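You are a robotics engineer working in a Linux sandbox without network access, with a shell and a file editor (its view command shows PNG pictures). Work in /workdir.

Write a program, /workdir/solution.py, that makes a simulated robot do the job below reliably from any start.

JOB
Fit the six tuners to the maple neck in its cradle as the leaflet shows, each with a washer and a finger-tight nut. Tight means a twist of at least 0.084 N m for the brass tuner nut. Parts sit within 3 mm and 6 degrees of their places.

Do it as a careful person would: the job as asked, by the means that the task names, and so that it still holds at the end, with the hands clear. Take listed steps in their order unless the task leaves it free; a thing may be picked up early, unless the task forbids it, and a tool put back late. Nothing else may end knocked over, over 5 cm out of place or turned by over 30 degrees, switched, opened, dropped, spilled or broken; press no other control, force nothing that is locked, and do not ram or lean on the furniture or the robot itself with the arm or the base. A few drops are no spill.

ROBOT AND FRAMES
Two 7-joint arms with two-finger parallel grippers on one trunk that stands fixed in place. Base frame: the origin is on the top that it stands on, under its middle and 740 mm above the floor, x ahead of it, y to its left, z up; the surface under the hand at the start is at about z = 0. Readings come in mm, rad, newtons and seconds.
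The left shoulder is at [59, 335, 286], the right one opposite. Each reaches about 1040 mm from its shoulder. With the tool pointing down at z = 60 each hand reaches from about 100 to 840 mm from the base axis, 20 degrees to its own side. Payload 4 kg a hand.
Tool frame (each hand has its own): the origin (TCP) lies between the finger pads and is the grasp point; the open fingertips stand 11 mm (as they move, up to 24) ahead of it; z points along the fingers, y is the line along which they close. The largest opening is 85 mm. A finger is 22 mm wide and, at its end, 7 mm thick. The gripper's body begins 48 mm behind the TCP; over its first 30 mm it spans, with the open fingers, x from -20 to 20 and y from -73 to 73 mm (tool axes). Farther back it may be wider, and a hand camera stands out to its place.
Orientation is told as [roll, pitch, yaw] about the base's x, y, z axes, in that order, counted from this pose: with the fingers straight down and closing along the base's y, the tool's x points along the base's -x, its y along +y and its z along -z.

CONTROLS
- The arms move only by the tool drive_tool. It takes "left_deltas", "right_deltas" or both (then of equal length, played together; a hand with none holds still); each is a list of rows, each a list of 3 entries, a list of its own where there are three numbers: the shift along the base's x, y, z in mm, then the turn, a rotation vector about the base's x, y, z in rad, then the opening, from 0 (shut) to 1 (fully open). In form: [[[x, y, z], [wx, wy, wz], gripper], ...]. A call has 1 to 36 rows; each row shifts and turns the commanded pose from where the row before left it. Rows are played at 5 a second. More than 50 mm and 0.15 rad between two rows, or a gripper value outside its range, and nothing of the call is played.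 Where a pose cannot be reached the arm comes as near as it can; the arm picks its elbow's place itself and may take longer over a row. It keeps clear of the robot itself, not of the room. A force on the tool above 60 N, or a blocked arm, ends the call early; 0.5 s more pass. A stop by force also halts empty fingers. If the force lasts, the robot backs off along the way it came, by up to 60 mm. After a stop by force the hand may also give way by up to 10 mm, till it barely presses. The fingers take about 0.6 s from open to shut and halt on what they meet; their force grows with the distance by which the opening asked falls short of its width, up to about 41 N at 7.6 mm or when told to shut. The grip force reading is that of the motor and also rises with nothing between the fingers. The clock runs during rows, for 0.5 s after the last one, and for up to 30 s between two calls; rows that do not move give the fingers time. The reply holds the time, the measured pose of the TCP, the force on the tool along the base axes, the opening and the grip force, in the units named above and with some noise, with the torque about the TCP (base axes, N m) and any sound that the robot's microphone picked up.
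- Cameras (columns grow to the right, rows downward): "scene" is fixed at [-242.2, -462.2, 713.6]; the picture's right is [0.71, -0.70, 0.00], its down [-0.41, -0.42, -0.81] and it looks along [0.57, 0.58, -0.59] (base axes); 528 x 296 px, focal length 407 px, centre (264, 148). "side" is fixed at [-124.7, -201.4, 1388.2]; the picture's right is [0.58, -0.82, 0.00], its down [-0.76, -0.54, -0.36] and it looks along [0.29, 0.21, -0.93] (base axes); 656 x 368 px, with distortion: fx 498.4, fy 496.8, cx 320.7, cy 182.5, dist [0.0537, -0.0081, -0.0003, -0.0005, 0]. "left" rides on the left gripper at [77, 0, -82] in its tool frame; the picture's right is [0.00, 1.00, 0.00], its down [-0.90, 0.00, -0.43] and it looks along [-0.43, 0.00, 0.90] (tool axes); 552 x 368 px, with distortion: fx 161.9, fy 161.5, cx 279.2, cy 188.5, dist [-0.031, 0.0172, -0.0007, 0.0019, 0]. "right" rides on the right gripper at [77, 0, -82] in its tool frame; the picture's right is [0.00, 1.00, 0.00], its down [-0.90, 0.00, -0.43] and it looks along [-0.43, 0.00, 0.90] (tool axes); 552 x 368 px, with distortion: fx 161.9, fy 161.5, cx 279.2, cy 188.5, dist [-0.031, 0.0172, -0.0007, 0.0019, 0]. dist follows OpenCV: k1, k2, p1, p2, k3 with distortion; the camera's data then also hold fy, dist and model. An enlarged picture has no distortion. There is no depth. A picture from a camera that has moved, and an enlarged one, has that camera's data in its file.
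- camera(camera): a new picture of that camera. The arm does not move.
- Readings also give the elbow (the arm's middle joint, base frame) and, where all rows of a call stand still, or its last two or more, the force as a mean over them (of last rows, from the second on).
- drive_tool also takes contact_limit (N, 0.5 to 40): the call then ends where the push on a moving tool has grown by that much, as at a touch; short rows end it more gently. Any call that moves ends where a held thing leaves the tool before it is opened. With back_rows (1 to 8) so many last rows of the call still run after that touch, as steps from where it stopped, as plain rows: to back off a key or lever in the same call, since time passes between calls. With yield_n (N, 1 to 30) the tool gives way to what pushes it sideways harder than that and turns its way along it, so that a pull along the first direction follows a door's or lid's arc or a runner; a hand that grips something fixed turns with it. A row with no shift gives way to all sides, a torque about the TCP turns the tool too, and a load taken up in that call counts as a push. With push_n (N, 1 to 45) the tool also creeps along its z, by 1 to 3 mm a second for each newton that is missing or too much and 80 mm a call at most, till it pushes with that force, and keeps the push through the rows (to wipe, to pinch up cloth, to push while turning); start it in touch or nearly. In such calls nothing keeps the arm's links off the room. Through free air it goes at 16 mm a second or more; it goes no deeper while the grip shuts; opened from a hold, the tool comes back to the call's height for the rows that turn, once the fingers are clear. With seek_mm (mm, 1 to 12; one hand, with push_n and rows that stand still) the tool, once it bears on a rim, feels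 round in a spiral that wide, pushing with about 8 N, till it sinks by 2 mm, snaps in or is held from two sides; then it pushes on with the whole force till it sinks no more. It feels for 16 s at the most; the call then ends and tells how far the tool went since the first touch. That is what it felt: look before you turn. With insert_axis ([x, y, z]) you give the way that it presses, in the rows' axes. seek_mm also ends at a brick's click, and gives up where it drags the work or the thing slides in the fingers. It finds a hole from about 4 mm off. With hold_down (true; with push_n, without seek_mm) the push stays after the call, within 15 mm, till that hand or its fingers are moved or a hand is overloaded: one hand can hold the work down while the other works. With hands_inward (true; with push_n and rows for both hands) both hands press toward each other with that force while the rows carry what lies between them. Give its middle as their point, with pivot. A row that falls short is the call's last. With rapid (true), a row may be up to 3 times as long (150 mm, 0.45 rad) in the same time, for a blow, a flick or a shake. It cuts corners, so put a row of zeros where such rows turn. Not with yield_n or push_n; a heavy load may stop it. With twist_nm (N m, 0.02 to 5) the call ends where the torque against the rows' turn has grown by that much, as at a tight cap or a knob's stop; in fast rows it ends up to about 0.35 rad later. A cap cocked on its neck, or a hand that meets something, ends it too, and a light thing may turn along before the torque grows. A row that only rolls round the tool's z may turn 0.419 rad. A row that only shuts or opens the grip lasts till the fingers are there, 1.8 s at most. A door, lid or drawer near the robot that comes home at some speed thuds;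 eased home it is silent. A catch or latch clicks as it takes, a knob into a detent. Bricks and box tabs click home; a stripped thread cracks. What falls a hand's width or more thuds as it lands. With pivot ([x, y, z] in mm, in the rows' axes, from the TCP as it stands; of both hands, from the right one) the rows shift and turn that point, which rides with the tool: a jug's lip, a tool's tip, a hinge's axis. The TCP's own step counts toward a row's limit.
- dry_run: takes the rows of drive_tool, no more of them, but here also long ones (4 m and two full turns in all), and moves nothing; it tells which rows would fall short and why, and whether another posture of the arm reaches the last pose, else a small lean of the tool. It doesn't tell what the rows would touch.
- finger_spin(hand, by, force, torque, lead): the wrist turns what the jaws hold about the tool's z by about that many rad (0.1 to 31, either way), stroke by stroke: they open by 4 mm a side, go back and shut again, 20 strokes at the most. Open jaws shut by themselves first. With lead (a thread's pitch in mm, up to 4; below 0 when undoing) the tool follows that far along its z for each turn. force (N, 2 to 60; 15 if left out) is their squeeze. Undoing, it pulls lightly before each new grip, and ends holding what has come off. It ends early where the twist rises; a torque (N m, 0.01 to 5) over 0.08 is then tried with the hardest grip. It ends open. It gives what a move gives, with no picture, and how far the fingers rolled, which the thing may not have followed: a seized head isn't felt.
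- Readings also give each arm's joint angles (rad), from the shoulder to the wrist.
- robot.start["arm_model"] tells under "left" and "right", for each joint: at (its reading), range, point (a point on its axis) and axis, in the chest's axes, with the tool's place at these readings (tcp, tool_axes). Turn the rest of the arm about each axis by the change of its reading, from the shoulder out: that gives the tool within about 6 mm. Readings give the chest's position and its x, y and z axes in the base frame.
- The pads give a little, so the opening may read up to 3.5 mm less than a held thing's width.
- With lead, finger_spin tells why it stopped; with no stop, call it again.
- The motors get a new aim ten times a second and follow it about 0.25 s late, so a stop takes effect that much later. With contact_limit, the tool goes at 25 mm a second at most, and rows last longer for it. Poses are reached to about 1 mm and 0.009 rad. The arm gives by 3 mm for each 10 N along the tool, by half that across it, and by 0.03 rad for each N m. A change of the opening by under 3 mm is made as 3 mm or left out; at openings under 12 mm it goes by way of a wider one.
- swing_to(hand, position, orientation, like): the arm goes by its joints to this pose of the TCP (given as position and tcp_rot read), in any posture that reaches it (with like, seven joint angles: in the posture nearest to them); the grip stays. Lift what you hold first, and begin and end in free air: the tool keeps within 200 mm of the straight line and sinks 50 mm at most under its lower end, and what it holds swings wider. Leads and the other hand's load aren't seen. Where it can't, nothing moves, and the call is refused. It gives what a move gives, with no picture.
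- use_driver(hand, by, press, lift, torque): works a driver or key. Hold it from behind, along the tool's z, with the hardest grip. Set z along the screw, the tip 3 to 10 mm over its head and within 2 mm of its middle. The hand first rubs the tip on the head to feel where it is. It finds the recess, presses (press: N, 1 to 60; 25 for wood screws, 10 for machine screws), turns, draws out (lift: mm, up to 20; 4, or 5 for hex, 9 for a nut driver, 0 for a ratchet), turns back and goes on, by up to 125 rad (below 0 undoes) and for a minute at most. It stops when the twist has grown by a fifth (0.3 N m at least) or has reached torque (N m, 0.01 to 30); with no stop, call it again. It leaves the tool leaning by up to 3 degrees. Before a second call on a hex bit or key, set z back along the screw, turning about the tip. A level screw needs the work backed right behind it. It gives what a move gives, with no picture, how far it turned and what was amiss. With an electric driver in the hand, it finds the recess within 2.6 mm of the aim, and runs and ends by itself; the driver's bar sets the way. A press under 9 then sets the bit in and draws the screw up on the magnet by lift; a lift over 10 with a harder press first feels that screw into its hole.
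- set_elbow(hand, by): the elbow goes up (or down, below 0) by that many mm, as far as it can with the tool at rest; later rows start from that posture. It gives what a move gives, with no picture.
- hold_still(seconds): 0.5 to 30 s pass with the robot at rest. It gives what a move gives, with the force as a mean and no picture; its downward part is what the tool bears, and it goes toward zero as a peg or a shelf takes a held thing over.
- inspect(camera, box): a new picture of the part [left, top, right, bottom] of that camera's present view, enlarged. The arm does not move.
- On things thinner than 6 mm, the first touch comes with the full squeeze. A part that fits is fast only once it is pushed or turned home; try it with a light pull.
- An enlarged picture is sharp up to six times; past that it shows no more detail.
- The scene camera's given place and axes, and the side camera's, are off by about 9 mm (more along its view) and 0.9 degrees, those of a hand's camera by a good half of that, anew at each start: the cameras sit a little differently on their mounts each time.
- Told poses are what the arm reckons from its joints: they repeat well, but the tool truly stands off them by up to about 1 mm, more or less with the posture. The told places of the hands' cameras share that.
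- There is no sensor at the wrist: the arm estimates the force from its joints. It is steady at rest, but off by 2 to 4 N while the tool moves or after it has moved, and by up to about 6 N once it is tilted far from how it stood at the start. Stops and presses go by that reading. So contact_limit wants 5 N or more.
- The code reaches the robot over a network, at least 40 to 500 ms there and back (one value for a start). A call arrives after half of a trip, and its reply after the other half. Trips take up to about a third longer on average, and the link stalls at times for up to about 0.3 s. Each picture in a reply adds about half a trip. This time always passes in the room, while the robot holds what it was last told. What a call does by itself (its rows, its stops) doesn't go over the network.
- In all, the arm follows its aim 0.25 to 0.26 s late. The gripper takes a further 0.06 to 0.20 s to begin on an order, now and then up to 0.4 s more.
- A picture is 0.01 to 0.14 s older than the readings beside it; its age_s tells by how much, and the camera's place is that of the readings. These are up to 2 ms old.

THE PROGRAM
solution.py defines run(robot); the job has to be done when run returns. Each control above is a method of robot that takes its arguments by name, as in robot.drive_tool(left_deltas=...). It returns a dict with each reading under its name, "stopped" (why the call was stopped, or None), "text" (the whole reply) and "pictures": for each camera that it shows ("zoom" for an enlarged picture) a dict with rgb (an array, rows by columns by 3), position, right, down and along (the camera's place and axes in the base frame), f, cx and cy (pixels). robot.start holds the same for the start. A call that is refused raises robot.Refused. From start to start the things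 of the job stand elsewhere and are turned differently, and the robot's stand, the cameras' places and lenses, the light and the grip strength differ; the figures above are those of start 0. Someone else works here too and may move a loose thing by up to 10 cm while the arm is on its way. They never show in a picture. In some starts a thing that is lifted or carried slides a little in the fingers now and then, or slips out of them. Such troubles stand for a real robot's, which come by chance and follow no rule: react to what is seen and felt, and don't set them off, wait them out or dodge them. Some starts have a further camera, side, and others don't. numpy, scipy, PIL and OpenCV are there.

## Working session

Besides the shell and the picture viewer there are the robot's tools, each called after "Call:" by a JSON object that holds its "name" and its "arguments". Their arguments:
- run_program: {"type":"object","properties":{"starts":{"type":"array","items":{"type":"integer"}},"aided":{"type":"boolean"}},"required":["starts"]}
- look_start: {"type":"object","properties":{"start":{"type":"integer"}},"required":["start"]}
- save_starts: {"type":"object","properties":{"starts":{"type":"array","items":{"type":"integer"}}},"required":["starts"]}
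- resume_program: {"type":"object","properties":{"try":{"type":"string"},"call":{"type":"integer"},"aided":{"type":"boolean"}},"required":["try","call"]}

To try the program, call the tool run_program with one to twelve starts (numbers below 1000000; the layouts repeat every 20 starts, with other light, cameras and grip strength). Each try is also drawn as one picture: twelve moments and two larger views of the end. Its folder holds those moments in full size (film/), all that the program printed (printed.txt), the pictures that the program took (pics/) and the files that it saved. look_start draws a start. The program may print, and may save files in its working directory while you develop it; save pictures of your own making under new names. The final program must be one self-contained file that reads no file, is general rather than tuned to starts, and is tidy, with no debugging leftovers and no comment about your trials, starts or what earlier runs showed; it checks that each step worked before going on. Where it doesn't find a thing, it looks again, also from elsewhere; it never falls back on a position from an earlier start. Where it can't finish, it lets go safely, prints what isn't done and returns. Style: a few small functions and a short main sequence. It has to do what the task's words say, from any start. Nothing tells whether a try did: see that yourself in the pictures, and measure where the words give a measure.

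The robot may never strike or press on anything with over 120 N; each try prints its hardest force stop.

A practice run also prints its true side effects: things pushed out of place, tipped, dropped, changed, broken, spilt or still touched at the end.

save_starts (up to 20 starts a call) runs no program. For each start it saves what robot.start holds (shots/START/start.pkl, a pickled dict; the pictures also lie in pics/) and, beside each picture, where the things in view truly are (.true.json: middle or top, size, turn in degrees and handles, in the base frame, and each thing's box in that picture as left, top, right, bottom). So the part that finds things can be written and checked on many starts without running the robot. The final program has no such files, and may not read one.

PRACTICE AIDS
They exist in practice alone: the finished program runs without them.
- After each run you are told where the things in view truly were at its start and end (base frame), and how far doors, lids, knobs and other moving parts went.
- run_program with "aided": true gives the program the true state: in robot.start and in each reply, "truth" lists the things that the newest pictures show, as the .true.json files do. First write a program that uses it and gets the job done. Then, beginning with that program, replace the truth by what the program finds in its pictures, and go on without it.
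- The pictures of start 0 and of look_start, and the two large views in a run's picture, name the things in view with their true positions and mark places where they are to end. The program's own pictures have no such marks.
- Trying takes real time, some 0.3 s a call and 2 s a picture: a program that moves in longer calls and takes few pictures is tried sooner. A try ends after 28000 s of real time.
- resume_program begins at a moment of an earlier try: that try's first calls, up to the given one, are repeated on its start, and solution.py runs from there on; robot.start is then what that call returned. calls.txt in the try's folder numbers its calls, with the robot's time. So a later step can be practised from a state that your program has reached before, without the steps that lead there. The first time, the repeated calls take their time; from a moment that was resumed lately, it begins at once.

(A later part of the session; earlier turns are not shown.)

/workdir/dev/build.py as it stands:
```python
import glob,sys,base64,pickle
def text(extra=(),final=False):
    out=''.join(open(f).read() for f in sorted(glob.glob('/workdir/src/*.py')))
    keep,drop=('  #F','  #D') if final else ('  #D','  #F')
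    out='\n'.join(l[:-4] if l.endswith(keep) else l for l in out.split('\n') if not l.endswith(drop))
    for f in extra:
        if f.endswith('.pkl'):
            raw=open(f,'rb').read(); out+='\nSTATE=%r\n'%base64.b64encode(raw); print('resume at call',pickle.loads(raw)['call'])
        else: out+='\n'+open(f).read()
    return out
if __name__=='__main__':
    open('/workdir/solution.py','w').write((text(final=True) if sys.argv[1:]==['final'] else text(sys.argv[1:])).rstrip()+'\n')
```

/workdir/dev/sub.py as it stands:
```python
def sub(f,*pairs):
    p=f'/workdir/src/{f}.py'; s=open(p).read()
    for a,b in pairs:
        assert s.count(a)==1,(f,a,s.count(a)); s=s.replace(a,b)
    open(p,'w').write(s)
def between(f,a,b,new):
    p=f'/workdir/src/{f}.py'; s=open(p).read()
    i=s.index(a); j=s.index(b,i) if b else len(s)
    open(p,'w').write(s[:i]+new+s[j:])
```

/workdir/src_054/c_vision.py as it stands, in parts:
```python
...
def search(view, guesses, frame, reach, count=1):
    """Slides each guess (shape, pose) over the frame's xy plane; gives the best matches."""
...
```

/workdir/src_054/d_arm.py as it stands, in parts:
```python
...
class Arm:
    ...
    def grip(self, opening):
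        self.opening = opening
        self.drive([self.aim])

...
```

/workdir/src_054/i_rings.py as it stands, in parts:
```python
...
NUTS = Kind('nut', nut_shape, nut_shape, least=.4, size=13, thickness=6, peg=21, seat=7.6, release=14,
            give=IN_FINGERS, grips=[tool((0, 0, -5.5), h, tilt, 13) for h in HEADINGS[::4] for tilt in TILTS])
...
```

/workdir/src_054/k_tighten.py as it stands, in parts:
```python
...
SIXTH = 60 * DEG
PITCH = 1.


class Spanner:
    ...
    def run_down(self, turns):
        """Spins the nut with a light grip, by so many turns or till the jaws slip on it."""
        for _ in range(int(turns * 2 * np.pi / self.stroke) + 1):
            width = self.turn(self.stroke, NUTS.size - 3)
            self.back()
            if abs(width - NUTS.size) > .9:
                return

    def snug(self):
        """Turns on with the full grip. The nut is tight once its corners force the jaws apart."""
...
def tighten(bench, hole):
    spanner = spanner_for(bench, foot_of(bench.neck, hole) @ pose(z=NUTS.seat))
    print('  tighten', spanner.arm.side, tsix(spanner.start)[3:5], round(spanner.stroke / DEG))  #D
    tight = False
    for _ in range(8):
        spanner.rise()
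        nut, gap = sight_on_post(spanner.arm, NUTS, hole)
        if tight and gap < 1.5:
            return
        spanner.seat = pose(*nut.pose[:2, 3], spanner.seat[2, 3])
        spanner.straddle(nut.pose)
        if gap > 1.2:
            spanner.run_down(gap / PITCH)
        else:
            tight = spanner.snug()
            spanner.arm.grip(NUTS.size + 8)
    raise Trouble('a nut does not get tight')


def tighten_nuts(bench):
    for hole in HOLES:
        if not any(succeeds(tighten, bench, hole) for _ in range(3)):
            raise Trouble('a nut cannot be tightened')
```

Call:
{"name": "run_program", "arguments": {"starts": [100,101,102,103,104,105,106,107,108,109]}}

```text
start 100: the program ran to its end; ended at 1637 s after 680 calls; force stops 0; side effects: none; picture: runs/054_start100/film.png
truly, at the start (base frame, mm): fretted maple neck middle [415.0, 75.0, 15.0], turned -89.0 degrees; bass side tuner middle [321.0, 303.0, 22.0], turned -135.0 degrees; tuner washer middle [296.0, 123.0, 21.0], turned -93.0 degrees; bass side tuner middle [320.0, 428.0, 22.0], turned -177.0 degrees; tuner washer middle [294.0, 83.0, 21.0], turned -93.0 degrees; bass side tuner middle [175.0, 526.0, 22.0], turned -33.0 degrees; tuner washer middle [292.0, 43.0, 21.0], turned -93.0 degrees; treble side tuner middle [291.0, 615.0, 22.0], turned -121.0 degrees; tuner washer middle [290.0, 3.0, 21.0], turned -93.0 degrees; treble side tuner middle [264.0, 557.0, 22.0], turned -76.0 degrees; tuner washer middle [288.0, -37.0, 21.0], turned -93.0 degrees; treble side tuner middle [129.0, 399.0, 22.0], turned -150.0 degrees; tuner washer middle [286.0, -77.0, 21.0], turned -93.0 degrees; brass tuner nut middle [338.0, 121.0, 23.0], turned -93.0 degrees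; brass tuner nut middle [336.0, 81.0, 23.0], turned -93.0 degrees; brass tuner nut middle [334.0, 41.0, 23.0], turned -93.0 degrees
truly, at the end (base frame, mm): fretted maple neck middle [207.0, 68.0, 40.0], turned -90.0 degrees; bass side tuner middle [246.0, 251.0, 36.0], turned -92.0 degrees; tuner washer middle [229.0, 255.0, 40.0], turned 32.0 degrees; bass side tuner middle [246.0, 293.0, 36.0], turned -93.0 degrees; tuner washer middle [229.0, 297.0, 40.0], turned -107.0 degrees; bass side tuner middle [246.0, 335.0, 36.0], turned -92.0 degrees; tuner washer middle [229.0, 339.0, 40.0], turned -98.0 degrees; treble side tuner middle [168.0, 294.0, 36.0], turned -92.0 degrees; tuner washer middle [184.0, 256.0, 40.0], turned -114.0 degrees; treble side tuner middle [167.0, 336.0, 36.0], turned -91.0 degrees; tuner washer middle [185.0, 297.0, 40.0], turned -97.0 degrees; treble side tuner middle [167.0, 252.0, 36.0], turned -91.0 degrees; tuner washer middle [185.0, 339.0, 40.0], turned -92.0 degrees; brass tuner nut middle [229.0, 255.0, 44.0], turned -18.0 degrees; brass tuner nut middle [229.0, 297.0, 44.0], turned 55.0 degrees; brass tuner nut middle [229.0, 339.0, 44.0], turned -140.0 degrees
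All six tuners are fitted.

start 101: the program ran to its end; ended at 1255 s after 669 calls; force stops 0; side effects: none; picture: runs/054_start101/film.png
truly, at the start (base frame, mm): fretted maple neck middle [419.0, 314.0, 15.0], turned -89.0 degrees; bass side tuner middle [328.0, 489.0, 22.0], turned 105.0 degrees; tuner washer middle [284.0, 368.0, 21.0], turned -91.0 degrees; bass side tuner middle [318.0, 752.0, 22.0], turned 155.0 degrees; tuner washer middle [284.0, 328.0, 21.0], turned -91.0 degrees; bass side tuner middle [41.0, 733.0, 22.0], turned -78.0 degrees; tuner washer middle [284.0, 288.0, 21.0], turned -91.0 degrees; treble side tuner middle [164.0, 876.0, 22.0], turned 53.0 degrees; tuner washer middle [283.0, 248.0, 21.0], turned -91.0 degrees; treble side tuner middle [109.0, 633.0, 22.0], turned 178.0 degrees; tuner washer middle [283.0, 208.0, 21.0], turned -91.0 degrees; treble side tuner middle [338.0, 844.0, 22.0], turned -168.0 degrees; tuner washer middle [283.0, 168.0, 21.0], turned -91.0 degrees; brass tuner nut middle [326.0, 367.0, 23.0], turned -91.0 degrees; brass tuner nut middle [326.0, 327.0, 23.0], turned -91.0 degrees; brass tuner nut middle [326.0, 287.0, 23.0], turned -91.0 degrees
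truly, at the end (base frame, mm): fretted maple neck middle [206.0, 318.0, 40.0], turned -90.0 degrees; bass side tuner middle [246.0, 501.0, 36.0], turned -90.0 degrees; tuner washer middle [229.0, 505.0, 40.0], turned -88.0 degrees; bass side tuner middle [246.0, 543.0, 36.0], turned -90.0 degrees; tuner washer middle [229.0, 547.0, 40.0], turned -94.0 degrees; bass side tuner middle [247.0, 585.0, 36.0], turned -91.0 degrees; tuner washer middle [229.0, 589.0, 40.0], turned -96.0 degrees; treble side tuner middle [167.0, 501.0, 36.0], turned -91.0 degrees; tuner washer middle [185.0, 505.0, 40.0], turned -64.0 degrees; treble side tuner middle [168.0, 544.0, 36.0], turned -90.0 degrees; tuner washer middle [185.0, 547.0, 40.0], turned -118.0 degrees; treble side tuner middle [168.0, 586.0, 36.0], turned -90.0 degrees; tuner washer middle [185.0, 589.0, 40.0], turned -132.0 degrees; brass tuner nut middle [229.0, 505.0, 44.0], turned -133.0 degrees; brass tuner nut middle [229.0, 547.0, 44.0], turned -132.0 degrees; brass tuner nut middle [229.0, 589.0, 44.0], turned -133.0 degrees
Setback: a part slipped out of the fingers.
All six tuners are fitted.

start 102: the program ran to its end; ended at 1475 s after 822 calls; force stops 0; side effects: none; picture: runs/054_start102/film.png
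truly, at the start (base frame, mm): fretted maple neck middle [371.0, 273.0, 15.0], turned -91.0 degrees; bass side tuner middle [125.0, 690.0, 22.0], turned -101.0 degrees; tuner washer middle [250.0, 440.0, 21.0], turned -93.0 degrees; bass side tuner middle [283.0, 821.0, 22.0], turned -79.0 degrees; tuner washer middle [247.0, 400.0, 21.0], turned -93.0 degrees; bass side tuner middle [272.0, 513.0, 22.0], turned 125.0 degrees; tuner washer middle [245.0, 360.0, 21.0], turned -93.0 degrees; treble side tuner middle [-38.0, 663.0, 22.0], turned -58.0 degrees; tuner washer middle [242.0, 320.0, 21.0], turned -93.0 degrees; treble side tuner middle [243.0, 673.0, 22.0], turned 22.0 degrees; tuner washer middle [240.0, 280.0, 21.0], turned -93.0 degrees; treble side tuner middle [167.0, 822.0, 22.0], turned 161.0 degrees; tuner washer middle [238.0, 240.0, 21.0], turned -93.0 degrees; brass tuner nut middle [291.0, 437.0, 23.0], turned -93.0 degrees; brass tuner nut middle [289.0, 397.0, 23.0], turned -93.0 degrees; brass tuner nut middle [287.0, 358.0, 23.0], turned -93.0 degrees
truly, at the end (base frame, mm): fretted maple neck middle [157.0, 318.0, 40.0], turned -90.0 degrees; bass side tuner middle [196.0, 585.0, 36.0], turned -93.0 degrees; tuner washer middle [179.0, 505.0, 40.0], turned -89.0 degrees; bass side tuner middle [196.0, 501.0, 36.0], turned -93.0 degrees; tuner washer middle [179.0, 547.0, 40.0], turned -103.0 degrees; bass side tuner middle [196.0, 543.0, 36.0], turned -92.0 degrees; tuner washer middle [179.0, 589.0, 40.0], turned -90.0 degrees; treble side tuner middle [118.0, 544.0, 36.0], turned -92.0 degrees; tuner washer middle [135.0, 505.0, 40.0], turned -79.0 degrees; treble side tuner middle [118.0, 586.0, 36.0], turned -92.0 degrees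; tuner washer middle [135.0, 547.0, 40.0], turned -98.0 degrees; treble side tuner middle [118.0, 502.0, 36.0], turned -93.0 degrees; tuner washer middle [135.0, 589.0, 40.0], turned -87.0 degrees; brass tuner nut middle [179.0, 505.0, 44.0], turned -93.0 degrees; brass tuner nut middle [179.0, 547.0, 44.0], turned -122.0 degrees; brass tuner nut middle [179.0, 589.0, 44.0], turned -124.0 degrees
All six tuners are fitted.

start 103: the program ran to its end; ended at 1396 s after 651 calls; force stops 0; side effects: none; picture: runs/054_start103/film.png
truly, at the start (base frame, mm): fretted maple neck middle [467.0, 45.0, 15.0], turned -88.0 degrees; bass side tuner middle [156.0, 302.0, 22.0], turned -153.0 degrees; tuner washer middle [346.0, 80.0, 21.0], turned -90.0 degrees; bass side tuner middle [260.0, 443.0, 22.0], turned 57.0 degrees; tuner washer middle [346.0, 40.0, 21.0], turned -90.0 degrees; bass side tuner middle [148.0, 583.0, 22.0], turned 91.0 degrees; tuner washer middle [346.0, 0.0, 21.0], turned -90.0 degrees; treble side tuner middle [374.0, 438.0, 22.0], turned -14.0 degrees; tuner washer middle [346.0, -40.0, 21.0], turned -90.0 degrees; treble side tuner middle [358.0, 190.0, 22.0], turned -47.0 degrees; tuner washer middle [346.0, -80.0, 21.0], turned -90.0 degrees; treble side tuner middle [300.0, 546.0, 22.0], turned 172.0 degrees; tuner washer middle [346.0, -120.0, 21.0], turned -90.0 degrees; brass tuner nut middle [388.0, 80.0, 23.0], turned -90.0 degrees; brass tuner nut middle [388.0, 40.0, 23.0], turned -90.0 degrees; brass tuner nut middle [388.0, 0.0, 23.0], turned -90.0 degrees
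truly, at the end (base frame, mm): fretted maple neck middle [257.0, 18.0, 40.0], turned -90.0 degrees; bass side tuner middle [296.0, 201.0, 36.0], turned -92.0 degrees; tuner washer middle [279.0, 206.0, 40.0], turned -107.0 degrees; bass side tuner middle [296.0, 243.0, 36.0], turned -93.0 degrees; tuner washer middle [279.0, 247.0, 40.0], turned -5.0 degrees; bass side tuner middle [296.0, 285.0, 36.0], turned -91.0 degrees; tuner washer middle [279.0, 289.0, 40.0], turned 31.0 degrees; treble side tuner middle [218.0, 244.0, 36.0], turned -92.0 degrees; tuner washer middle [235.0, 205.0, 40.0], turned 83.0 degrees; treble side tuner middle [218.0, 202.0, 36.0], turned -93.0 degrees; tuner washer middle [235.0, 247.0, 40.0], turned 51.0 degrees; treble side tuner middle [217.0, 286.0, 36.0], turned -91.0 degrees; tuner washer middle [235.0, 289.0, 40.0], turned 37.0 degrees; brass tuner nut middle [279.0, 205.0, 44.0], turned -131.0 degrees; brass tuner nut middle [279.0, 247.0, 44.0], turned -131.0 degrees; brass tuner nut middle [279.0, 289.0, 44.0], turned -9.0 degrees
Setback: the jaws do not go down round a nut.
All six tuners are fitted.

start 104: the program ran to its end; ended at 1370 s after 615 calls; force stops 0; side effects: none; picture: runs/054_start104/film.png
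truly, at the start (base frame, mm): fretted maple neck middle [412.0, 358.0, 15.0], turned -90.0 degrees; bass side tuner middle [299.0, 538.0, 22.0], turned 24.0 degrees; tuner washer middle [292.0, 377.0, 21.0], turned -89.0 degrees; bass side tuner middle [362.0, 841.0, 22.0], turned 20.0 degrees; tuner washer middle [292.0, 337.0, 21.0], turned -89.0 degrees; bass side tuner middle [382.0, 762.0, 22.0], turned -104.0 degrees; tuner washer middle [293.0, 297.0, 21.0], turned -89.0 degrees; treble side tuner middle [266.0, 852.0, 22.0], turned -105.0 degrees; tuner washer middle [294.0, 257.0, 21.0], turned -89.0 degrees; treble side tuner middle [22.0, 659.0, 22.0], turned -53.0 degrees; tuner washer middle [294.0, 217.0, 21.0], turned -89.0 degrees; treble side tuner middle [24.0, 750.0, 22.0], turned -20.0 degrees; tuner washer middle [295.0, 177.0, 21.0], turned -89.0 degrees; brass tuner nut middle [334.0, 378.0, 23.0], turned -89.0 degrees; brass tuner nut middle [334.0, 338.0, 23.0], turned -89.0 degrees; brass tuner nut middle [335.0, 298.0, 23.0], turned -89.0 degrees
truly, at the end (base frame, mm): fretted maple neck middle [207.0, 367.0, 40.0], turned -90.0 degrees; bass side tuner middle [246.0, 551.0, 36.0], turned -92.0 degrees; tuner washer middle [229.0, 555.0, 40.0], turned -90.0 degrees; bass side tuner middle [246.0, 635.0, 36.0], turned -92.0 degrees; tuner washer middle [229.0, 597.0, 40.0], turned -93.0 degrees; bass side tuner middle [246.0, 593.0, 36.0], turned -93.0 degrees; tuner washer middle [229.0, 639.0, 40.0], turned -91.0 degrees; treble side tuner middle [168.0, 636.0, 36.0], turned -92.0 degrees; tuner washer middle [185.0, 555.0, 40.0], turned -90.0 degrees; treble side tuner middle [167.0, 552.0, 36.0], turned -92.0 degrees; tuner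 washer middle [185.0, 597.0, 40.0], turned -92.0 degrees; treble side tuner middle [168.0, 594.0, 36.0], turned -91.0 degrees; tuner washer middle [185.0, 639.0, 40.0], turned -93.0 degrees; brass tuner nut middle [229.0, 555.0, 44.0], turned -120.0 degrees; brass tuner nut middle [229.0, 597.0, 44.0], turned -120.0 degrees; brass tuner nut middle [229.0, 639.0, 44.0], turned -124.0 degrees
All six tuners are fitted.

start 105: the program ran to its end; ended at 3555 s after 1095 calls; force stops 0; side effects: none; picture: runs/054_start105/film.png
truly, at the start (base frame, mm): fretted maple neck middle [462.0, -28.0, 15.0], turned -90.0 degrees; bass side tuner middle [153.0, 285.0, 22.0], turned 166.0 degrees; tuner washer middle [336.0, 93.0, 21.0], turned -91.0 degrees; bass side tuner middle [204.0, 554.0, 22.0], turned -8.0 degrees; tuner washer middle [335.0, 53.0, 21.0], turned -91.0 degrees; bass side tuner middle [380.0, 168.0, 22.0], turned -85.0 degrees; tuner washer middle [335.0, 13.0, 21.0], turned -91.0 degrees; treble side tuner middle [264.0, 569.0, 22.0], turned 22.0 degrees; tuner washer middle [334.0, -27.0, 21.0], turned -91.0 degrees; treble side tuner middle [278.0, 414.0, 22.0], turned 7.0 degrees; tuner washer middle [333.0, -67.0, 21.0], turned -91.0 degrees; treble side tuner middle [333.0, 428.0, 22.0], turned 180.0 degrees; tuner washer middle [333.0, -107.0, 21.0], turned -91.0 degrees; brass tuner nut middle [378.0, 92.0, 23.0], turned -91.0 degrees; brass tuner nut middle [377.0, 52.0, 23.0], turned -91.0 degrees; brass tuner nut middle [377.0, 12.0, 23.0], turned -91.0 degrees
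truly, at the end (base frame, mm): fretted maple neck middle [258.0, 18.0, 40.0], turned -90.0 degrees; bass side tuner middle [297.0, 201.0, 36.0], turned -90.0 degrees; tuner washer middle [279.0, 205.0, 40.0], turned -50.0 degrees; bass side tuner middle [296.0, 285.0, 36.0], turned -91.0 degrees; tuner washer middle [279.0, 247.0, 40.0], turned -97.0 degrees; bass side tuner middle [297.0, 244.0, 36.0], turned -90.0 degrees; tuner washer middle [279.0, 289.0, 40.0], turned 29.0 degrees; treble side tuner middle [217.0, 286.0, 36.0], turned -90.0 degrees; tuner washer middle [235.0, 205.0, 40.0], turned 28.0 degrees; treble side tuner middle [217.0, 202.0, 36.0], turned -92.0 degrees; tuner washer middle [235.0, 247.0, 40.0], turned 44.0 degrees; treble side tuner middle [217.0, 244.0, 36.0], turned -92.0 degrees; tuner washer middle [235.0, 289.0, 40.0], turned 45.0 degrees; brass tuner nut middle [279.0, 205.0, 44.0], turned -116.0 degrees; brass tuner nut middle [279.0, 248.0, 44.0], turned -115.0 degrees; brass tuner nut middle [279.0, 289.0, 44.0], turned -10.0 degrees
Setback: a part slipped out of the fingers.
Setback: a part slipped out of the fingers.
Setback: a part slipped out of the fingers.
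All six tuners are fitted.

start 106: the program ran to its end; ended at 1991 s after 797 calls; force stops 0; side effects: none; picture: runs/054_start106/film.png
truly, at the start (base frame, mm): fretted maple neck middle [465.0, 114.0, 15.0], turned -89.0 degrees; bass side tuner middle [368.0, 308.0, 22.0], turned 76.0 degrees; tuner washer middle [336.0, 174.0, 21.0], turned -88.0 degrees; bass side tuner middle [460.0, 502.0, 22.0], turned -123.0 degrees; tuner washer middle [338.0, 134.0, 21.0], turned -88.0 degrees; bass side tuner middle [555.0, 465.0, 22.0], turned -18.0 degrees; tuner washer middle [339.0, 94.0, 21.0], turned -88.0 degrees; treble side tuner middle [30.0, 481.0, 22.0], turned -47.0 degrees; tuner washer middle [341.0, 54.0, 21.0], turned -88.0 degrees; treble side tuner middle [304.0, 502.0, 22.0], turned 91.0 degrees; tuner washer middle [342.0, 14.0, 21.0], turned -88.0 degrees; treble side tuner middle [121.0, 437.0, 22.0], turned -33.0 degrees; tuner washer middle [344.0, -26.0, 21.0], turned -88.0 degrees; brass tuner nut middle [378.0, 176.0, 23.0], turned -88.0 degrees; brass tuner nut middle [380.0, 136.0, 23.0], turned -88.0 degrees; brass tuner nut middle [381.0, 96.0, 23.0], turned -88.0 degrees
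truly, at the end (base frame, mm): fretted maple neck middle [258.0, 118.0, 40.0], turned -90.0 degrees; bass side tuner middle [296.0, 301.0, 36.0], turned -92.0 degrees; tuner washer middle [279.0, 306.0, 40.0], turned 46.0 degrees; bass side tuner middle [296.0, 343.0, 36.0], turned -93.0 degrees; tuner washer middle [279.0, 347.0, 40.0], turned 58.0 degrees; bass side tuner middle [296.0, 386.0, 36.0], turned -90.0 degrees; tuner washer middle [279.0, 390.0, 40.0], turned 44.0 degrees; treble side tuner middle [218.0, 302.0, 36.0], turned -90.0 degrees; tuner washer middle [236.0, 305.0, 40.0], turned 52.0 degrees; treble side tuner middle [218.0, 344.0, 36.0], turned -91.0 degrees; tuner washer middle [235.0, 347.0, 40.0], turned 75.0 degrees; treble side tuner middle [218.0, 385.0, 36.0], turned -90.0 degrees; tuner washer middle [235.0, 389.0, 40.0], turned 77.0 degrees; brass tuner nut middle [279.0, 305.0, 44.0], turned -6.0 degrees; brass tuner nut middle [279.0, 347.0, 44.0], turned 9.0 degrees; brass tuner nut middle [278.0, 389.0, 44.0], turned -5.0 degrees
All six tuners are fitted.

start 107: the program ran to its end; ended at 1915 s after 794 calls; force stops 0; side effects: none; picture: runs/054_start107/film.png
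truly, at the start (base frame, mm): fretted maple neck middle [471.0, -26.0, 15.0], turned -89.0 degrees; bass side tuner middle [376.0, 180.0, 22.0], turned 4.0 degrees; tuner washer middle [340.0, 61.0, 21.0], turned -90.0 degrees; bass side tuner middle [118.0, 232.0, 22.0], turned 117.0 degrees; tuner washer middle [340.0, 21.0, 21.0], turned -90.0 degrees; bass side tuner middle [430.0, 475.0, 22.0], turned 11.0 degrees; tuner washer middle [340.0, -19.0, 21.0], turned -90.0 degrees; treble side tuner middle [210.0, 396.0, 22.0], turned -174.0 degrees; tuner washer middle [340.0, -59.0, 21.0], turned -90.0 degrees; treble side tuner middle [386.0, 324.0, 22.0], turned 104.0 degrees; tuner washer middle [340.0, -99.0, 21.0], turned -90.0 degrees; treble side tuner middle [272.0, 511.0, 22.0], turned 0.0 degrees; tuner washer middle [340.0, -139.0, 21.0], turned -90.0 degrees; brass tuner nut middle [382.0, 61.0, 23.0], turned -90.0 degrees; brass tuner nut middle [382.0, 21.0, 23.0], turned -90.0 degrees; brass tuner nut middle [382.0, -19.0, 23.0], turned -90.0 degrees
truly, at the end (base frame, mm): fretted maple neck middle [256.0, 18.0, 40.0], turned -90.0 degrees; bass side tuner middle [296.0, 243.0, 36.0], turned -93.0 degrees; tuner washer middle [279.0, 205.0, 40.0], turned -83.0 degrees; bass side tuner middle [296.0, 201.0, 36.0], turned -92.0 degrees; tuner washer middle [279.0, 247.0, 40.0], turned 3.0 degrees; bass side tuner middle [296.0, 285.0, 36.0], turned -91.0 degrees; tuner washer middle [278.0, 289.0, 40.0], turned 27.0 degrees; treble side tuner middle [217.0, 244.0, 36.0], turned -91.0 degrees; tuner washer middle [235.0, 205.0, 40.0], turned -143.0 degrees; treble side tuner middle [217.0, 202.0, 36.0], turned -90.0 degrees; tuner washer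 middle [235.0, 247.0, 40.0], turned 74.0 degrees; treble side tuner middle [218.0, 286.0, 36.0], turned -92.0 degrees; tuner washer middle [235.0, 290.0, 40.0], turned 45.0 degrees; brass tuner nut middle [279.0, 205.0, 44.0], turned -141.0 degrees; brass tuner nut middle [279.0, 247.0, 44.0], turned -141.0 degrees; brass tuner nut middle [279.0, 289.0, 44.0], turned -36.0 degrees
Setback: a part slipped out of the fingers.
All six tuners are fitted.

start 108: the program ran to its end; ended at 2375 s after 895 calls; force stops 0; side effects: none; picture: runs/054_start108/film.png
truly, at the start (base frame, mm): fretted maple neck middle [424.0, 68.0, 15.0], turned -90.0 degrees; bass side tuner middle [460.0, 490.0, 22.0], turned 12.0 degrees; tuner washer middle [305.0, 126.0, 21.0], turned -92.0 degrees; bass side tuner middle [188.0, 550.0, 22.0], turned 75.0 degrees; tuner washer middle [304.0, 86.0, 21.0], turned -92.0 degrees; bass side tuner middle [273.0, 521.0, 22.0], turned 19.0 degrees; tuner washer middle [303.0, 46.0, 21.0], turned -92.0 degrees; treble side tuner middle [326.0, 271.0, 22.0], turned -42.0 degrees; tuner washer middle [301.0, 6.0, 21.0], turned -92.0 degrees; treble side tuner middle [104.0, 197.0, 22.0], turned -146.0 degrees; tuner washer middle [300.0, -34.0, 21.0], turned -92.0 degrees; treble side tuner middle [228.0, 439.0, 22.0], turned -47.0 degrees; tuner washer middle [299.0, -74.0, 21.0], turned -92.0 degrees; brass tuner nut middle [347.0, 125.0, 23.0], turned -92.0 degrees; brass tuner nut middle [346.0, 85.0, 23.0], turned -92.0 degrees; brass tuner nut middle [344.0, 45.0, 23.0], turned -92.0 degrees
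truly, at the end (base frame, mm): fretted maple neck middle [207.0, 68.0, 40.0], turned -90.0 degrees; bass side tuner middle [246.0, 335.0, 36.0], turned -91.0 degrees; tuner washer middle [229.0, 255.0, 40.0], turned 35.0 degrees; bass side tuner middle [246.0, 293.0, 36.0], turned -91.0 degrees; tuner washer middle [229.0, 297.0, 40.0], turned -106.0 degrees; bass side tuner middle [246.0, 252.0, 36.0], turned -90.0 degrees; tuner washer middle [229.0, 339.0, 40.0], turned -39.0 degrees; treble side tuner middle [167.0, 252.0, 36.0], turned -90.0 degrees; tuner washer middle [185.0, 255.0, 40.0], turned -97.0 degrees; treble side tuner middle [168.0, 294.0, 36.0], turned -91.0 degrees; tuner washer middle [185.0, 297.0, 40.0], turned -81.0 degrees; treble side tuner middle [168.0, 335.0, 36.0], turned -91.0 degrees; tuner washer middle [185.0, 339.0, 40.0], turned -90.0 degrees; brass tuner nut middle [228.0, 256.0, 44.0], turned -6.0 degrees; brass tuner nut middle [229.0, 297.0, 44.0], turned 66.0 degrees; brass tuner nut middle [229.0, 339.0, 44.0], turned -128.0 degrees
Setback: a part slipped out of the fingers.
Setback: a nut does not get tight.
Setback: a nut does not get tight.
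All six tuners are fitted.

start 109: the program ran to its end; ended at 2126 s after 743 calls; force stops 0; side effects: none; picture: runs/054_start109/film.png
truly, at the start (base frame, mm): fretted maple neck middle [434.0, 30.0, 15.0], turned -90.0 degrees; bass side tuner middle [194.0, 432.0, 22.0], turned 85.0 degrees; tuner washer middle [314.0, 102.0, 21.0], turned -91.0 degrees; bass side tuner middle [301.0, 601.0, 22.0], turned -74.0 degrees; tuner washer middle [313.0, 62.0, 21.0], turned -91.0 degrees; bass side tuner middle [248.0, 503.0, 22.0], turned -125.0 degrees; tuner washer middle [313.0, 22.0, 21.0], turned -91.0 degrees; treble side tuner middle [334.0, 358.0, 22.0], turned -39.0 degrees; tuner washer middle [312.0, -18.0, 21.0], turned -91.0 degrees; treble side tuner middle [129.0, 224.0, 22.0], turned -10.0 degrees; tuner washer middle [312.0, -58.0, 21.0], turned -91.0 degrees; treble side tuner middle [396.0, 448.0, 22.0], turned 117.0 degrees; tuner washer middle [311.0, -98.0, 21.0], turned -91.0 degrees; brass tuner nut middle [356.0, 101.0, 23.0], turned -91.0 degrees; brass tuner nut middle [355.0, 61.0, 23.0], turned -91.0 degrees; brass tuner nut middle [355.0, 21.0, 23.0], turned -91.0 degrees
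truly, at the end (base frame, mm): fretted maple neck middle [207.0, 68.0, 40.0], turned -90.0 degrees; bass side tuner middle [246.0, 251.0, 36.0], turned -90.0 degrees; tuner washer middle [228.0, 255.0, 40.0], turned 36.0 degrees; bass side tuner middle [246.0, 335.0, 36.0], turned -90.0 degrees; tuner washer middle [229.0, 297.0, 40.0], turned -90.0 degrees; bass side tuner middle [246.0, 293.0, 36.0], turned -90.0 degrees; tuner washer middle [229.0, 339.0, 40.0], turned -101.0 degrees; treble side tuner middle [168.0, 293.0, 36.0], turned -90.0 degrees; tuner washer middle [185.0, 255.0, 40.0], turned -95.0 degrees; treble side tuner middle [168.0, 251.0, 36.0], turned -90.0 degrees; tuner washer middle [185.0, 297.0, 40.0], turned -78.0 degrees; treble side tuner middle [168.0, 335.0, 36.0], turned -90.0 degrees; tuner washer middle [185.0, 339.0, 40.0], turned -119.0 degrees; brass tuner nut middle [228.0, 255.0, 44.0], turned 5.0 degrees; brass tuner nut middle [229.0, 297.0, 44.0], turned 73.0 degrees; brass tuner nut middle [229.0, 339.0, 44.0], turned -119.0 degrees
Setback: the hand is held up at a nut.
All six tuners are fitted.
```

```bash
cd /workdir; ls runs/054_start108; ls runs/054_start108/pics | tail -3; tail -3 runs/054_start108/calls.txt; python3 - <<'E'
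import cv2,glob,numpy as np
ims=[]
for s in range(100,110):
    f=sorted(glob.glob(f'/workdir/runs/054_start{s}/pics/*.png'),key=lambda f:int(f.split('/')[-1].split('_')[0]))[-1]
    im=cv2.resize(cv2.imread(f),(414,276)); cv2.putText(im,str(s),(4,20),0,.7,(0,0,255),2); ims.append(im)
ims+= [ims[0]*0]*2
cv2.imwrite('/workdir/view/a.png',np.vstack([np.hstack(ims[i:i+4]) for i in (0,4,8)]))
E
```

```text
calls.txt
film
film.png
pics
printed.txt
solution.py
948_zoom.png
957_zoom.json
957_zoom.png
893 2372.5 s drive_tool
894 2373.8 s drive_tool
895 2374.9 s drive_tool
```

View /workdir/view/a.png

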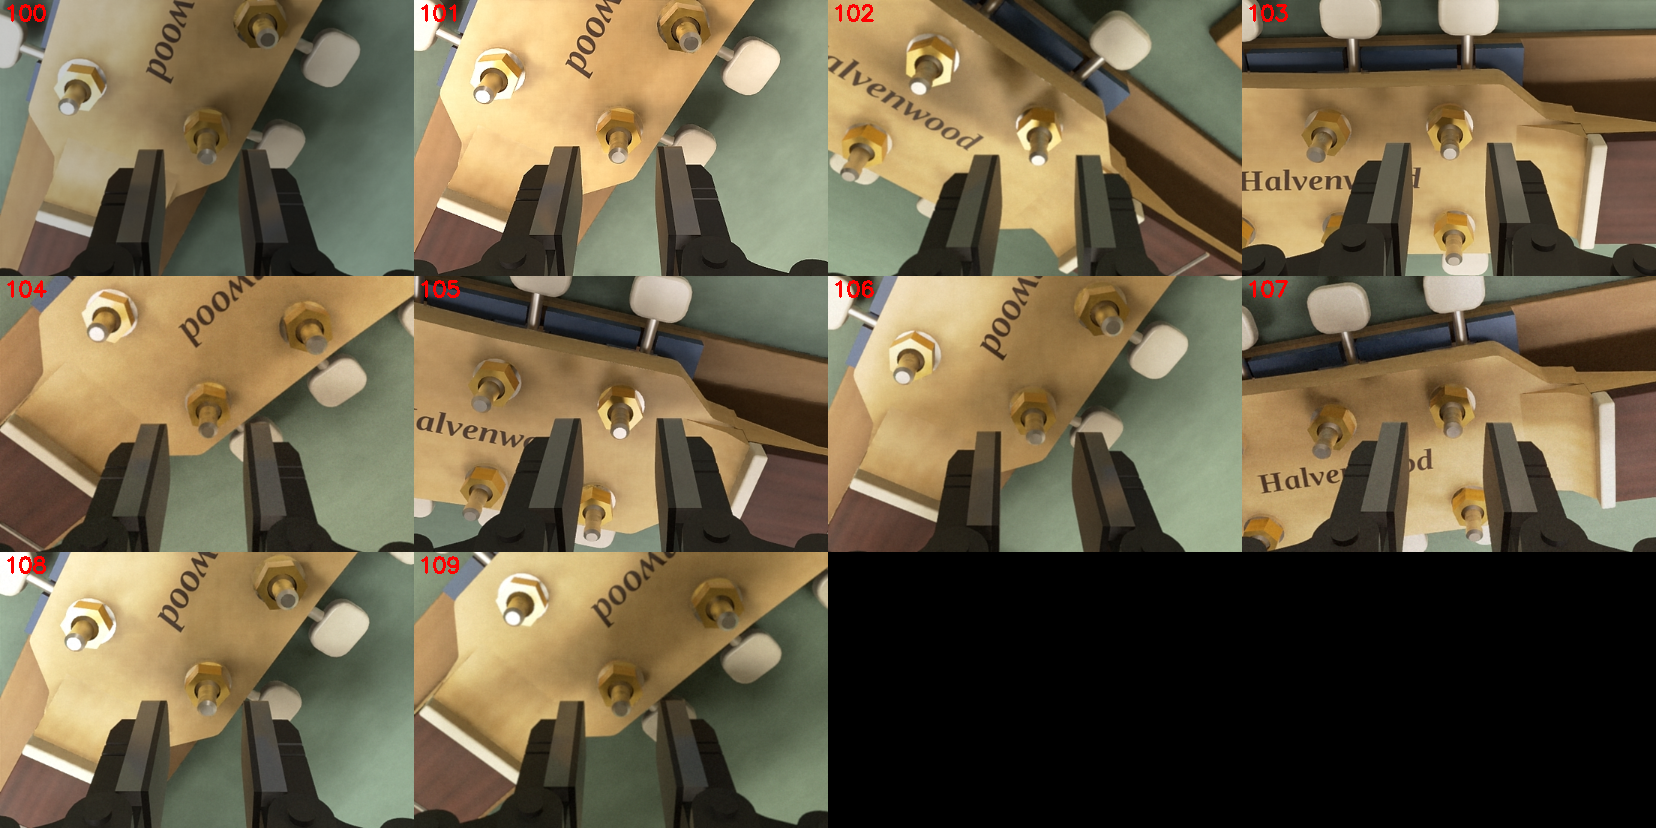

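```bash
cd /workdir; python3 - <<'E'
import cv2,glob,numpy as np
F=sorted(glob.glob(f'/workdir/runs/054_start108/pics/*.png'),key=lambda f:int(f.split('/')[-1].split('_')[0]))[-40:]
ims=[]
for f in F:
    im=cv2.imread(f); im=cv2.resize(im[60:300,156:396],(200,200)); cv2.putText(im,f.split('/')[-1][:3],(4,20),0,.6,(0,0,255),2); ims.append(im)
cv2.imwrite('/workdir/view/a.png',np.vstack([np.hstack(ims[i:i+8]) for i in range(0,40,8)]))
E
```

```text
(no output)
```

View /workdir/view/a.png

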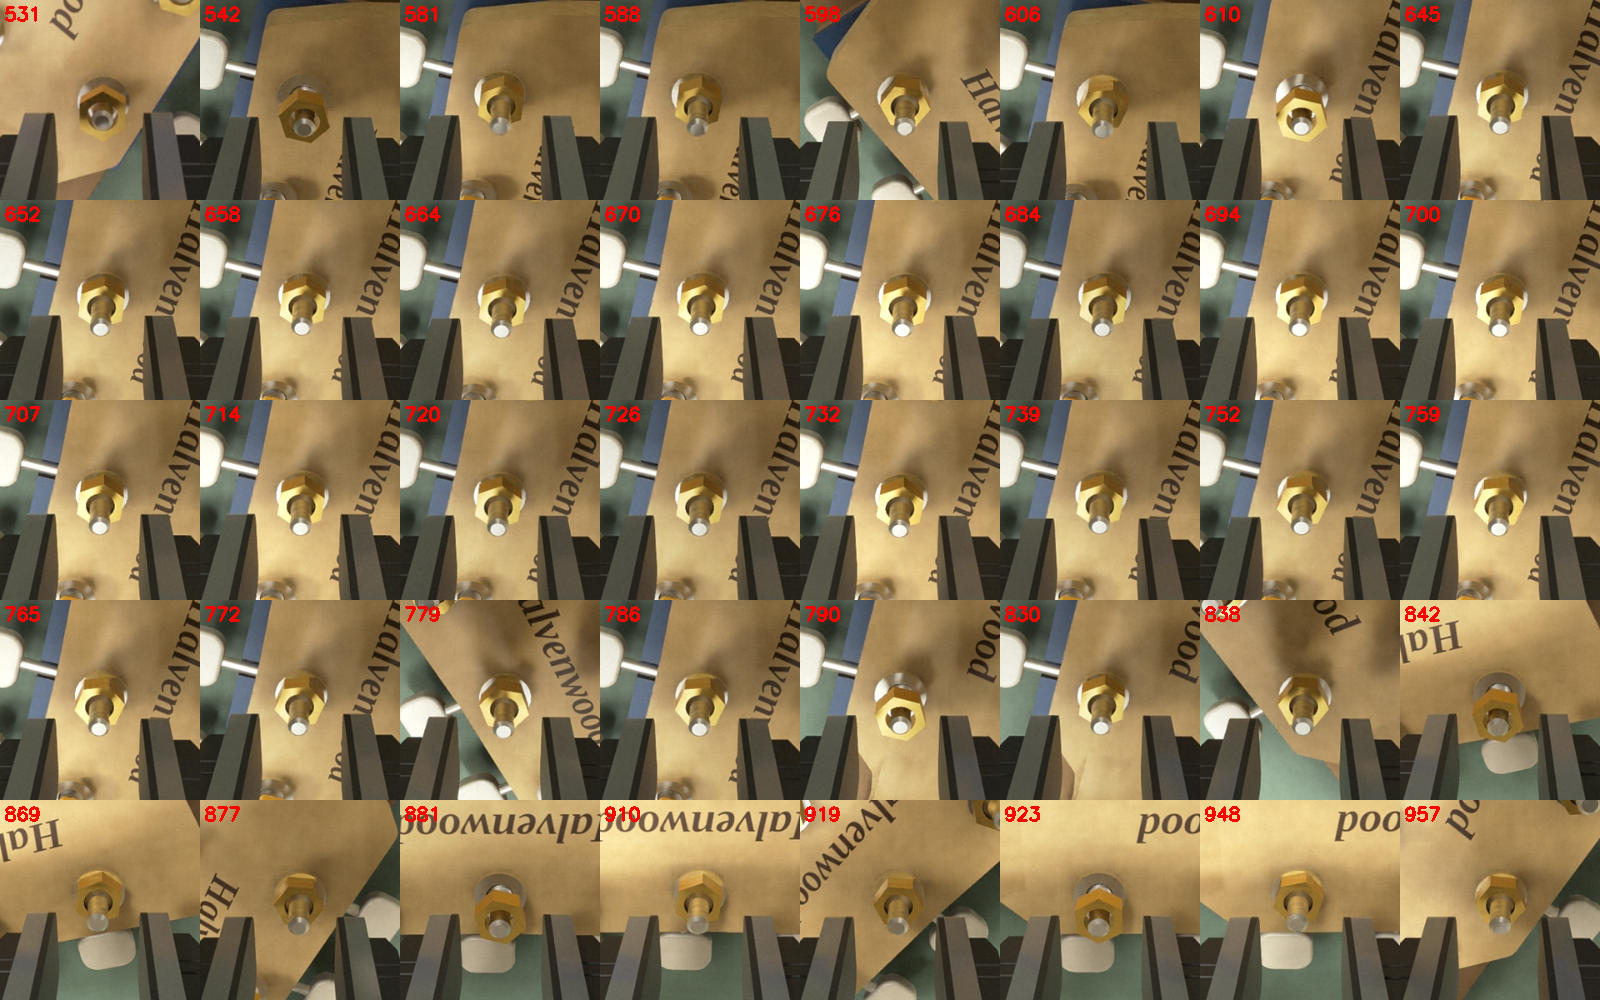

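```bash
cd /workdir/dev; cat > t71.py <<'E'
import re,glob,numpy as np
np.set_printoptions(precision=2,suppress=True,linewidth=200)
for f in sorted(glob.glob('/workdir/runs/05[02]*/log.txt')):
    s=open(f).read()
    if 'saved fit_nuts' not in s: continue
    s=s.split('saved fit_nuts')[1]; out=[]
    for part in s.split('  tighten ')[1:]:
        g=[float(re.search(r'\[(.*?)\]',l)[1].split()[2]) for l in part.split('\n') if 'nut on post' in l]
        out.append(part[0]+'/'.join('%.1f'%x for x in g))
    print(f.split('/')[3][4:],' '.join(out))
E
python3 t71.py | cut -c1-200; grep -A22 "  tighten " ../runs/052_start48/log.txt | sed -n 1,50p | cut -c1-130 | grep -v "^#"
```

```text
start20 r r8.0/0.6/0.3 r8.3/1.6/0.7/1.5/0.8 r8.4/1.4/0.6/1.3 r7.9/0.0/1.1 r8.3/0.4/1.3 r8.2/1.1/1.1
start27 r8.0/1.2/0.8 r8.3/0.3/0.2 r7.9/0.2/0.0 r8.1/0.4/1.1 r8.1/0.2/0.5 l8.1/1.5/1.4/1.4/1.3/1.4/0.7/0.8
start29 r r7.8/0.1/0.5 r7.3/0.2/0.8 r7.9/1.1/1.2 r7.0/-0.1/-0.0 r8.2/-0.1/-0.0 r8.6/0.3/0.2
start32 r r8.1/0.5/0.2 r8.5/0.7/0.8 r8.2/0.3/1.4 r7.3/0.1/0.0 r8.2/1.1/0.1 r8.5/1.3/1.3/1.4/0.3/0.4
start33 l8.2/0.2/1.2 l7.3/1.1/0.3 l8.2/0.4/0.4 l7.2/0.3/0.3 l8.0/0.4/0.3 l8.3/0.1/0.2
start34 l7.8/-0.5/0.0 l7.2/-0.0/1.0 l8.0/0.0/0.3 l6.8/-0.1/0.1 l8.0/-0.1/-0.1 l8.1/-0.0/0.1
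start23 r8.3/-0.1/0.1 r8.2/1.1/0.4 r8.2/1.4/0.4/1.2 r8.1/0.2/0.4 l7.8/1.1/0.5 l7.9/0.2/1.1
start26 r8.1/0.9/0.8 r8.0/1.4/0.5/1.4 r8.2/1.4/1.6/0.6/0.4 l8.1/1.2/1.0/0.4 r8.2/1.5 r0.6/1.6/1.5 r8.6/0.4/0.2
start36 l6.9/0.2/0.2 l8.0/0.2/0.1 l8.2/1.0/-0.1 l7.8/-0.3/0.2 l7.8/-0.1/0.1 l8.4/1.4/1.4/0.6/-0.1
start38 l7.7/-0.1/0.9 l7.9/0.1/0.4 l8.2/0.1/0.0 l7.6/-0.1/0.2 l8.2/-0.0/0.1 l8.2/1.2/0.2
start40 r r8.2 r0.3/1.3 r8.5/1.6/0.7/1.5 r8.0/1.1/0.6 r7.7 r-0.3/-0.0 r8.1/-0.1/-0.0 r7.5/0.0/0.1
start44 l8.0/0.1/0.2 l8.2/0.2/0.4 l8.2/0.3/0.2 l7.8/-0.0/1.4 l8.1/0.2/0.9 l8.2/0.4/0.2
start45 r8.2/1.4/0.3/1.4 r8.3/0.5/1.4 r8.0/0.3/0.3 r8.1/1.2/1.4 r8.3/0.1/1.3 l8.0/0.5/1.5
start48 r8.1/0.2/1.4 r8.4/0.8/0.1 r8.0/1.1/0.3 r7.6/-0.1/-0.1 r8.0/0.2/0.9 r8.2/1.1/0.3
start49 r7.9/0.7/0.9 r8.2/1.3/1.4/1.2/1.2/0.8 r8.1/0.1/1.4 r8.0/0.3/0.3 r8.2/1.3/1.3/0.5/0.3 r8.4/1.1/0.4
start54 l7.8/1.1/0.2 l8.1/0.3/1.1 l8.3/1.5/0.5/0.4 l8.1/-0.1/0.5 l8.3/1.2/1.2 l8.5/1.4/0.5/0.2
  tighten right [-75.  -0.] 180
   neck 0.33 [ 0.36  0.15 -0.21]
   nut on post 0.59 [-0.04 -0.23  8.1  60.44] (-22, 42)
     stroke 12.9 18.4 0.05 0.8
     stroke 12.9 20.0 -0.01 -0.5
     stroke 12.9 19.3 0.11 -0.8
     stroke 12.9 19.2 0.06 -0.2
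--
  tighten right [-135.    0.] 120
   neck 0.46 [ 0.67 -0.1   0.24]
   nut on post 0.74 [0.19 0.06 8.37 0.9 ] (-22, 0)
     stroke 12.9 18.5 0.08 -0.5
     stroke 12.9 19.8 0.18 -0.3
     stroke 12.9 18.8 0.03 -0.7
     stroke 12.9 19.1 -0.01 -0.3
     stroke 12.9 18.3 0.02 -0.9
--
  tighten right [-75.  -0.] 180
```

```bash
cd /workdir; for r in 052_start40 052_start26 050_start20; do echo == $r; sed -n '/saved fit_nuts/,$p' runs/$r/log.txt | grep -B5 "Setback" | sed 's/np.float64//g' | cut -c1-330; done | head -70
```

```text
== 052_start40
  tighten right [-75.  -0.] 180
#472 drive_tool {'right_deltas': 19} t 856.1 ('r', [191.7, 273.6, 118.6], [0.004, -0.003, -1.351], 'F', [1.1, 2.4, 0.3], 'T', [-0.4, 0.0, -0.14], 'w', 21.1, 0.0) ['right hand out of reach, approached as far as the arm can: row 17 (row 17: the arm would meet the other arm; short by 21.0 mm and 0.017 rad)']
#473 drive_tool {'right_deltas': 4} t 857.0 ('r', [191.5, 273.6, 118.5], [0.005, -0.002, -1.351], 'F', [1.1, 2.4, 0.2], 'T', [-0.37, 0.01, -0.13], 'w', 21.1, 0.0) ['right hand out of reach, approached as far as the arm can: row 2 (row 2: the arm would meet the other arm; short by 34.0 mm and 0.017 rad)']
UNWIND [1.031, 1.037, -0.827, 1.054, 0.719, 1.316, 0.035]
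    [-1.382, 0.394, 0.028, 1.405, -0.012, 1.344, 0.012] 0.8006147509238359
Setback: the right hand did not get to its place.
--
     stroke 12.8 17.6 0.02 0.0
     stroke 12.8 18.6 0.04 0.3
     stroke 12.8 19.2 0.06 -0.2
     stroke 12.8 18.4 -0.05 -0.1
#542 drive_tool {'right_deltas': 7, 'rapid': True, 'twist_nm': 0.9} t 1074.1 ('r', [184.8, 340.9, 69.9], [-0.002, -0.005, 2.137], 'F', [-1.7, 1.3, -0.3], 'T', [-0.03, -0.31, -0.12], 'w', 10.2, 0.2) ['stopped in row 7 (right hand): the held thing left the tool']
Setback: a part slipped out of the fingers.
--
     stroke 12.8 18.4 0.01 -1.6
     stroke 12.8 17.8 -0.06 -2.0
     stroke 12.8 17.5 -0.08 -2.4
     stroke 12.8 17.9 -0.05 -2.3
#690 drive_tool {'right_deltas': 12, 'rapid': True, 'twist_nm': 0.9} t 1443.8 ('r', [228.6, 340.2, 69.8], [0.0, -0.002, -2.119], 'F', [-0.2, 1.2, 0.7], 'T', [-0.1, -0.05, -0.16], 'w', 12.8, 0.0) ['stopped in row 7 (right hand): the held thing left the tool']
Setback: a part slipped out of the fingers.
== 052_start26
   neck 0.68 [ 0.72 -1.44 -0.64]
   nut on post 0.63 [ -0.06   0.58   1.46 -12.77] (22, 0)
     stroke 13.2 17.1 0.09 -0.8
     stroke 13.2 18.7 0.22 1.0
#807 drive_tool {'right_deltas': 7, 'rapid': True, 'twist_nm': 0.9} t 1829.9 ('r', [280.6, 345.8, 70.9], [-0.002, 0.073, -2.065], 'F', [-0.8, -2.7, -0.5], 'T', [0.18, -0.03, -0.15], 'w', 10.0, 0.1) ['stopped in row 4 (right hand): the held thing left the tool']
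Setback: a part slipped out of the fingers.
== 050_start20
    [0.084, 0.424, -0.178, 1.396, 0.079, 1.34, -0.061] 1.2038820083652133
    [0.513, 0.417, -0.133, 1.396, 0.061, 1.347, -0.049] 1.0955751961099625
    [0.942, 0.407, -0.086, 1.403, 0.037, 1.342, -0.033] 0.4119094378897753
    [1.388, 0.401, -0.01, 1.398, 0.003, 1.353, -0.002] 0.183806495515223
#488 drive_tool {'right_deltas': 9} t 914.8 ('r', [166.8, 253.1, 186.7], [0.002, -0.002, -1.489], 'F', [0.9, -0.7, -2.1], 'T', [-0.03, 0.27, -0.06], 'w', 21.1, 0.1) ['right hand out of reach, approached as far as the arm can: row 6 (row 6: the arm would meet the other arm; short by 36.0 mm and 0.052 rad)']
Setback: the right hand did not get to its place.
```

```bash
cd /workdir; for f in runs/0[345]*/log.txt; do sed -n '/saved fit_nuts/,$p' $f | grep "Setback" | sed "s|^|$f |"; done | cut -c6-120
```

```text
050_start20/log.txt Setback: the right hand did not get to its place.
050_start29/log.txt Setback: the right hand did not get to its place.
050_start32/log.txt Setback: the right hand did not get to its place.
052_start26/log.txt Setback: a part slipped out of the fingers.
052_start40/log.txt Setback: the right hand did not get to its place.
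052_start40/log.txt Setback: a part slipped out of the fingers.
052_start40/log.txt Setback: a part slipped out of the fingers.
```

```bash
cd /workdir/dev; cat > p64.py <<'E'
from sub import *
sub('k_tighten',
("PITCH = 1.\n","PITCH = 1.\nDOWN = 2.3  # a nut that is seen no higher than this over its seat counts as run down\n"),
("if tight and gap < 1.5:","if tight and gap < DOWN:"),
("""        if gap > 1.2:
            spanner.run_down(gap / PITCH)
        else:
            tight = spanner.snug()
            spanner.arm.grip(NUTS.size + 8)
""","""        try:
            if gap > DOWN:
                spanner.run_down(gap / PITCH)
            tight = gap <= DOWN and spanner.snug()
        finally:
            spanner.arm.grip(NUTS.size + 8)
"""),
("for _ in range(3)):","for _ in range(5)):"))
E
python3 p64.py; cd ..; python3 dev/build.py dev/hooks.py
```

```text
(no output)
```

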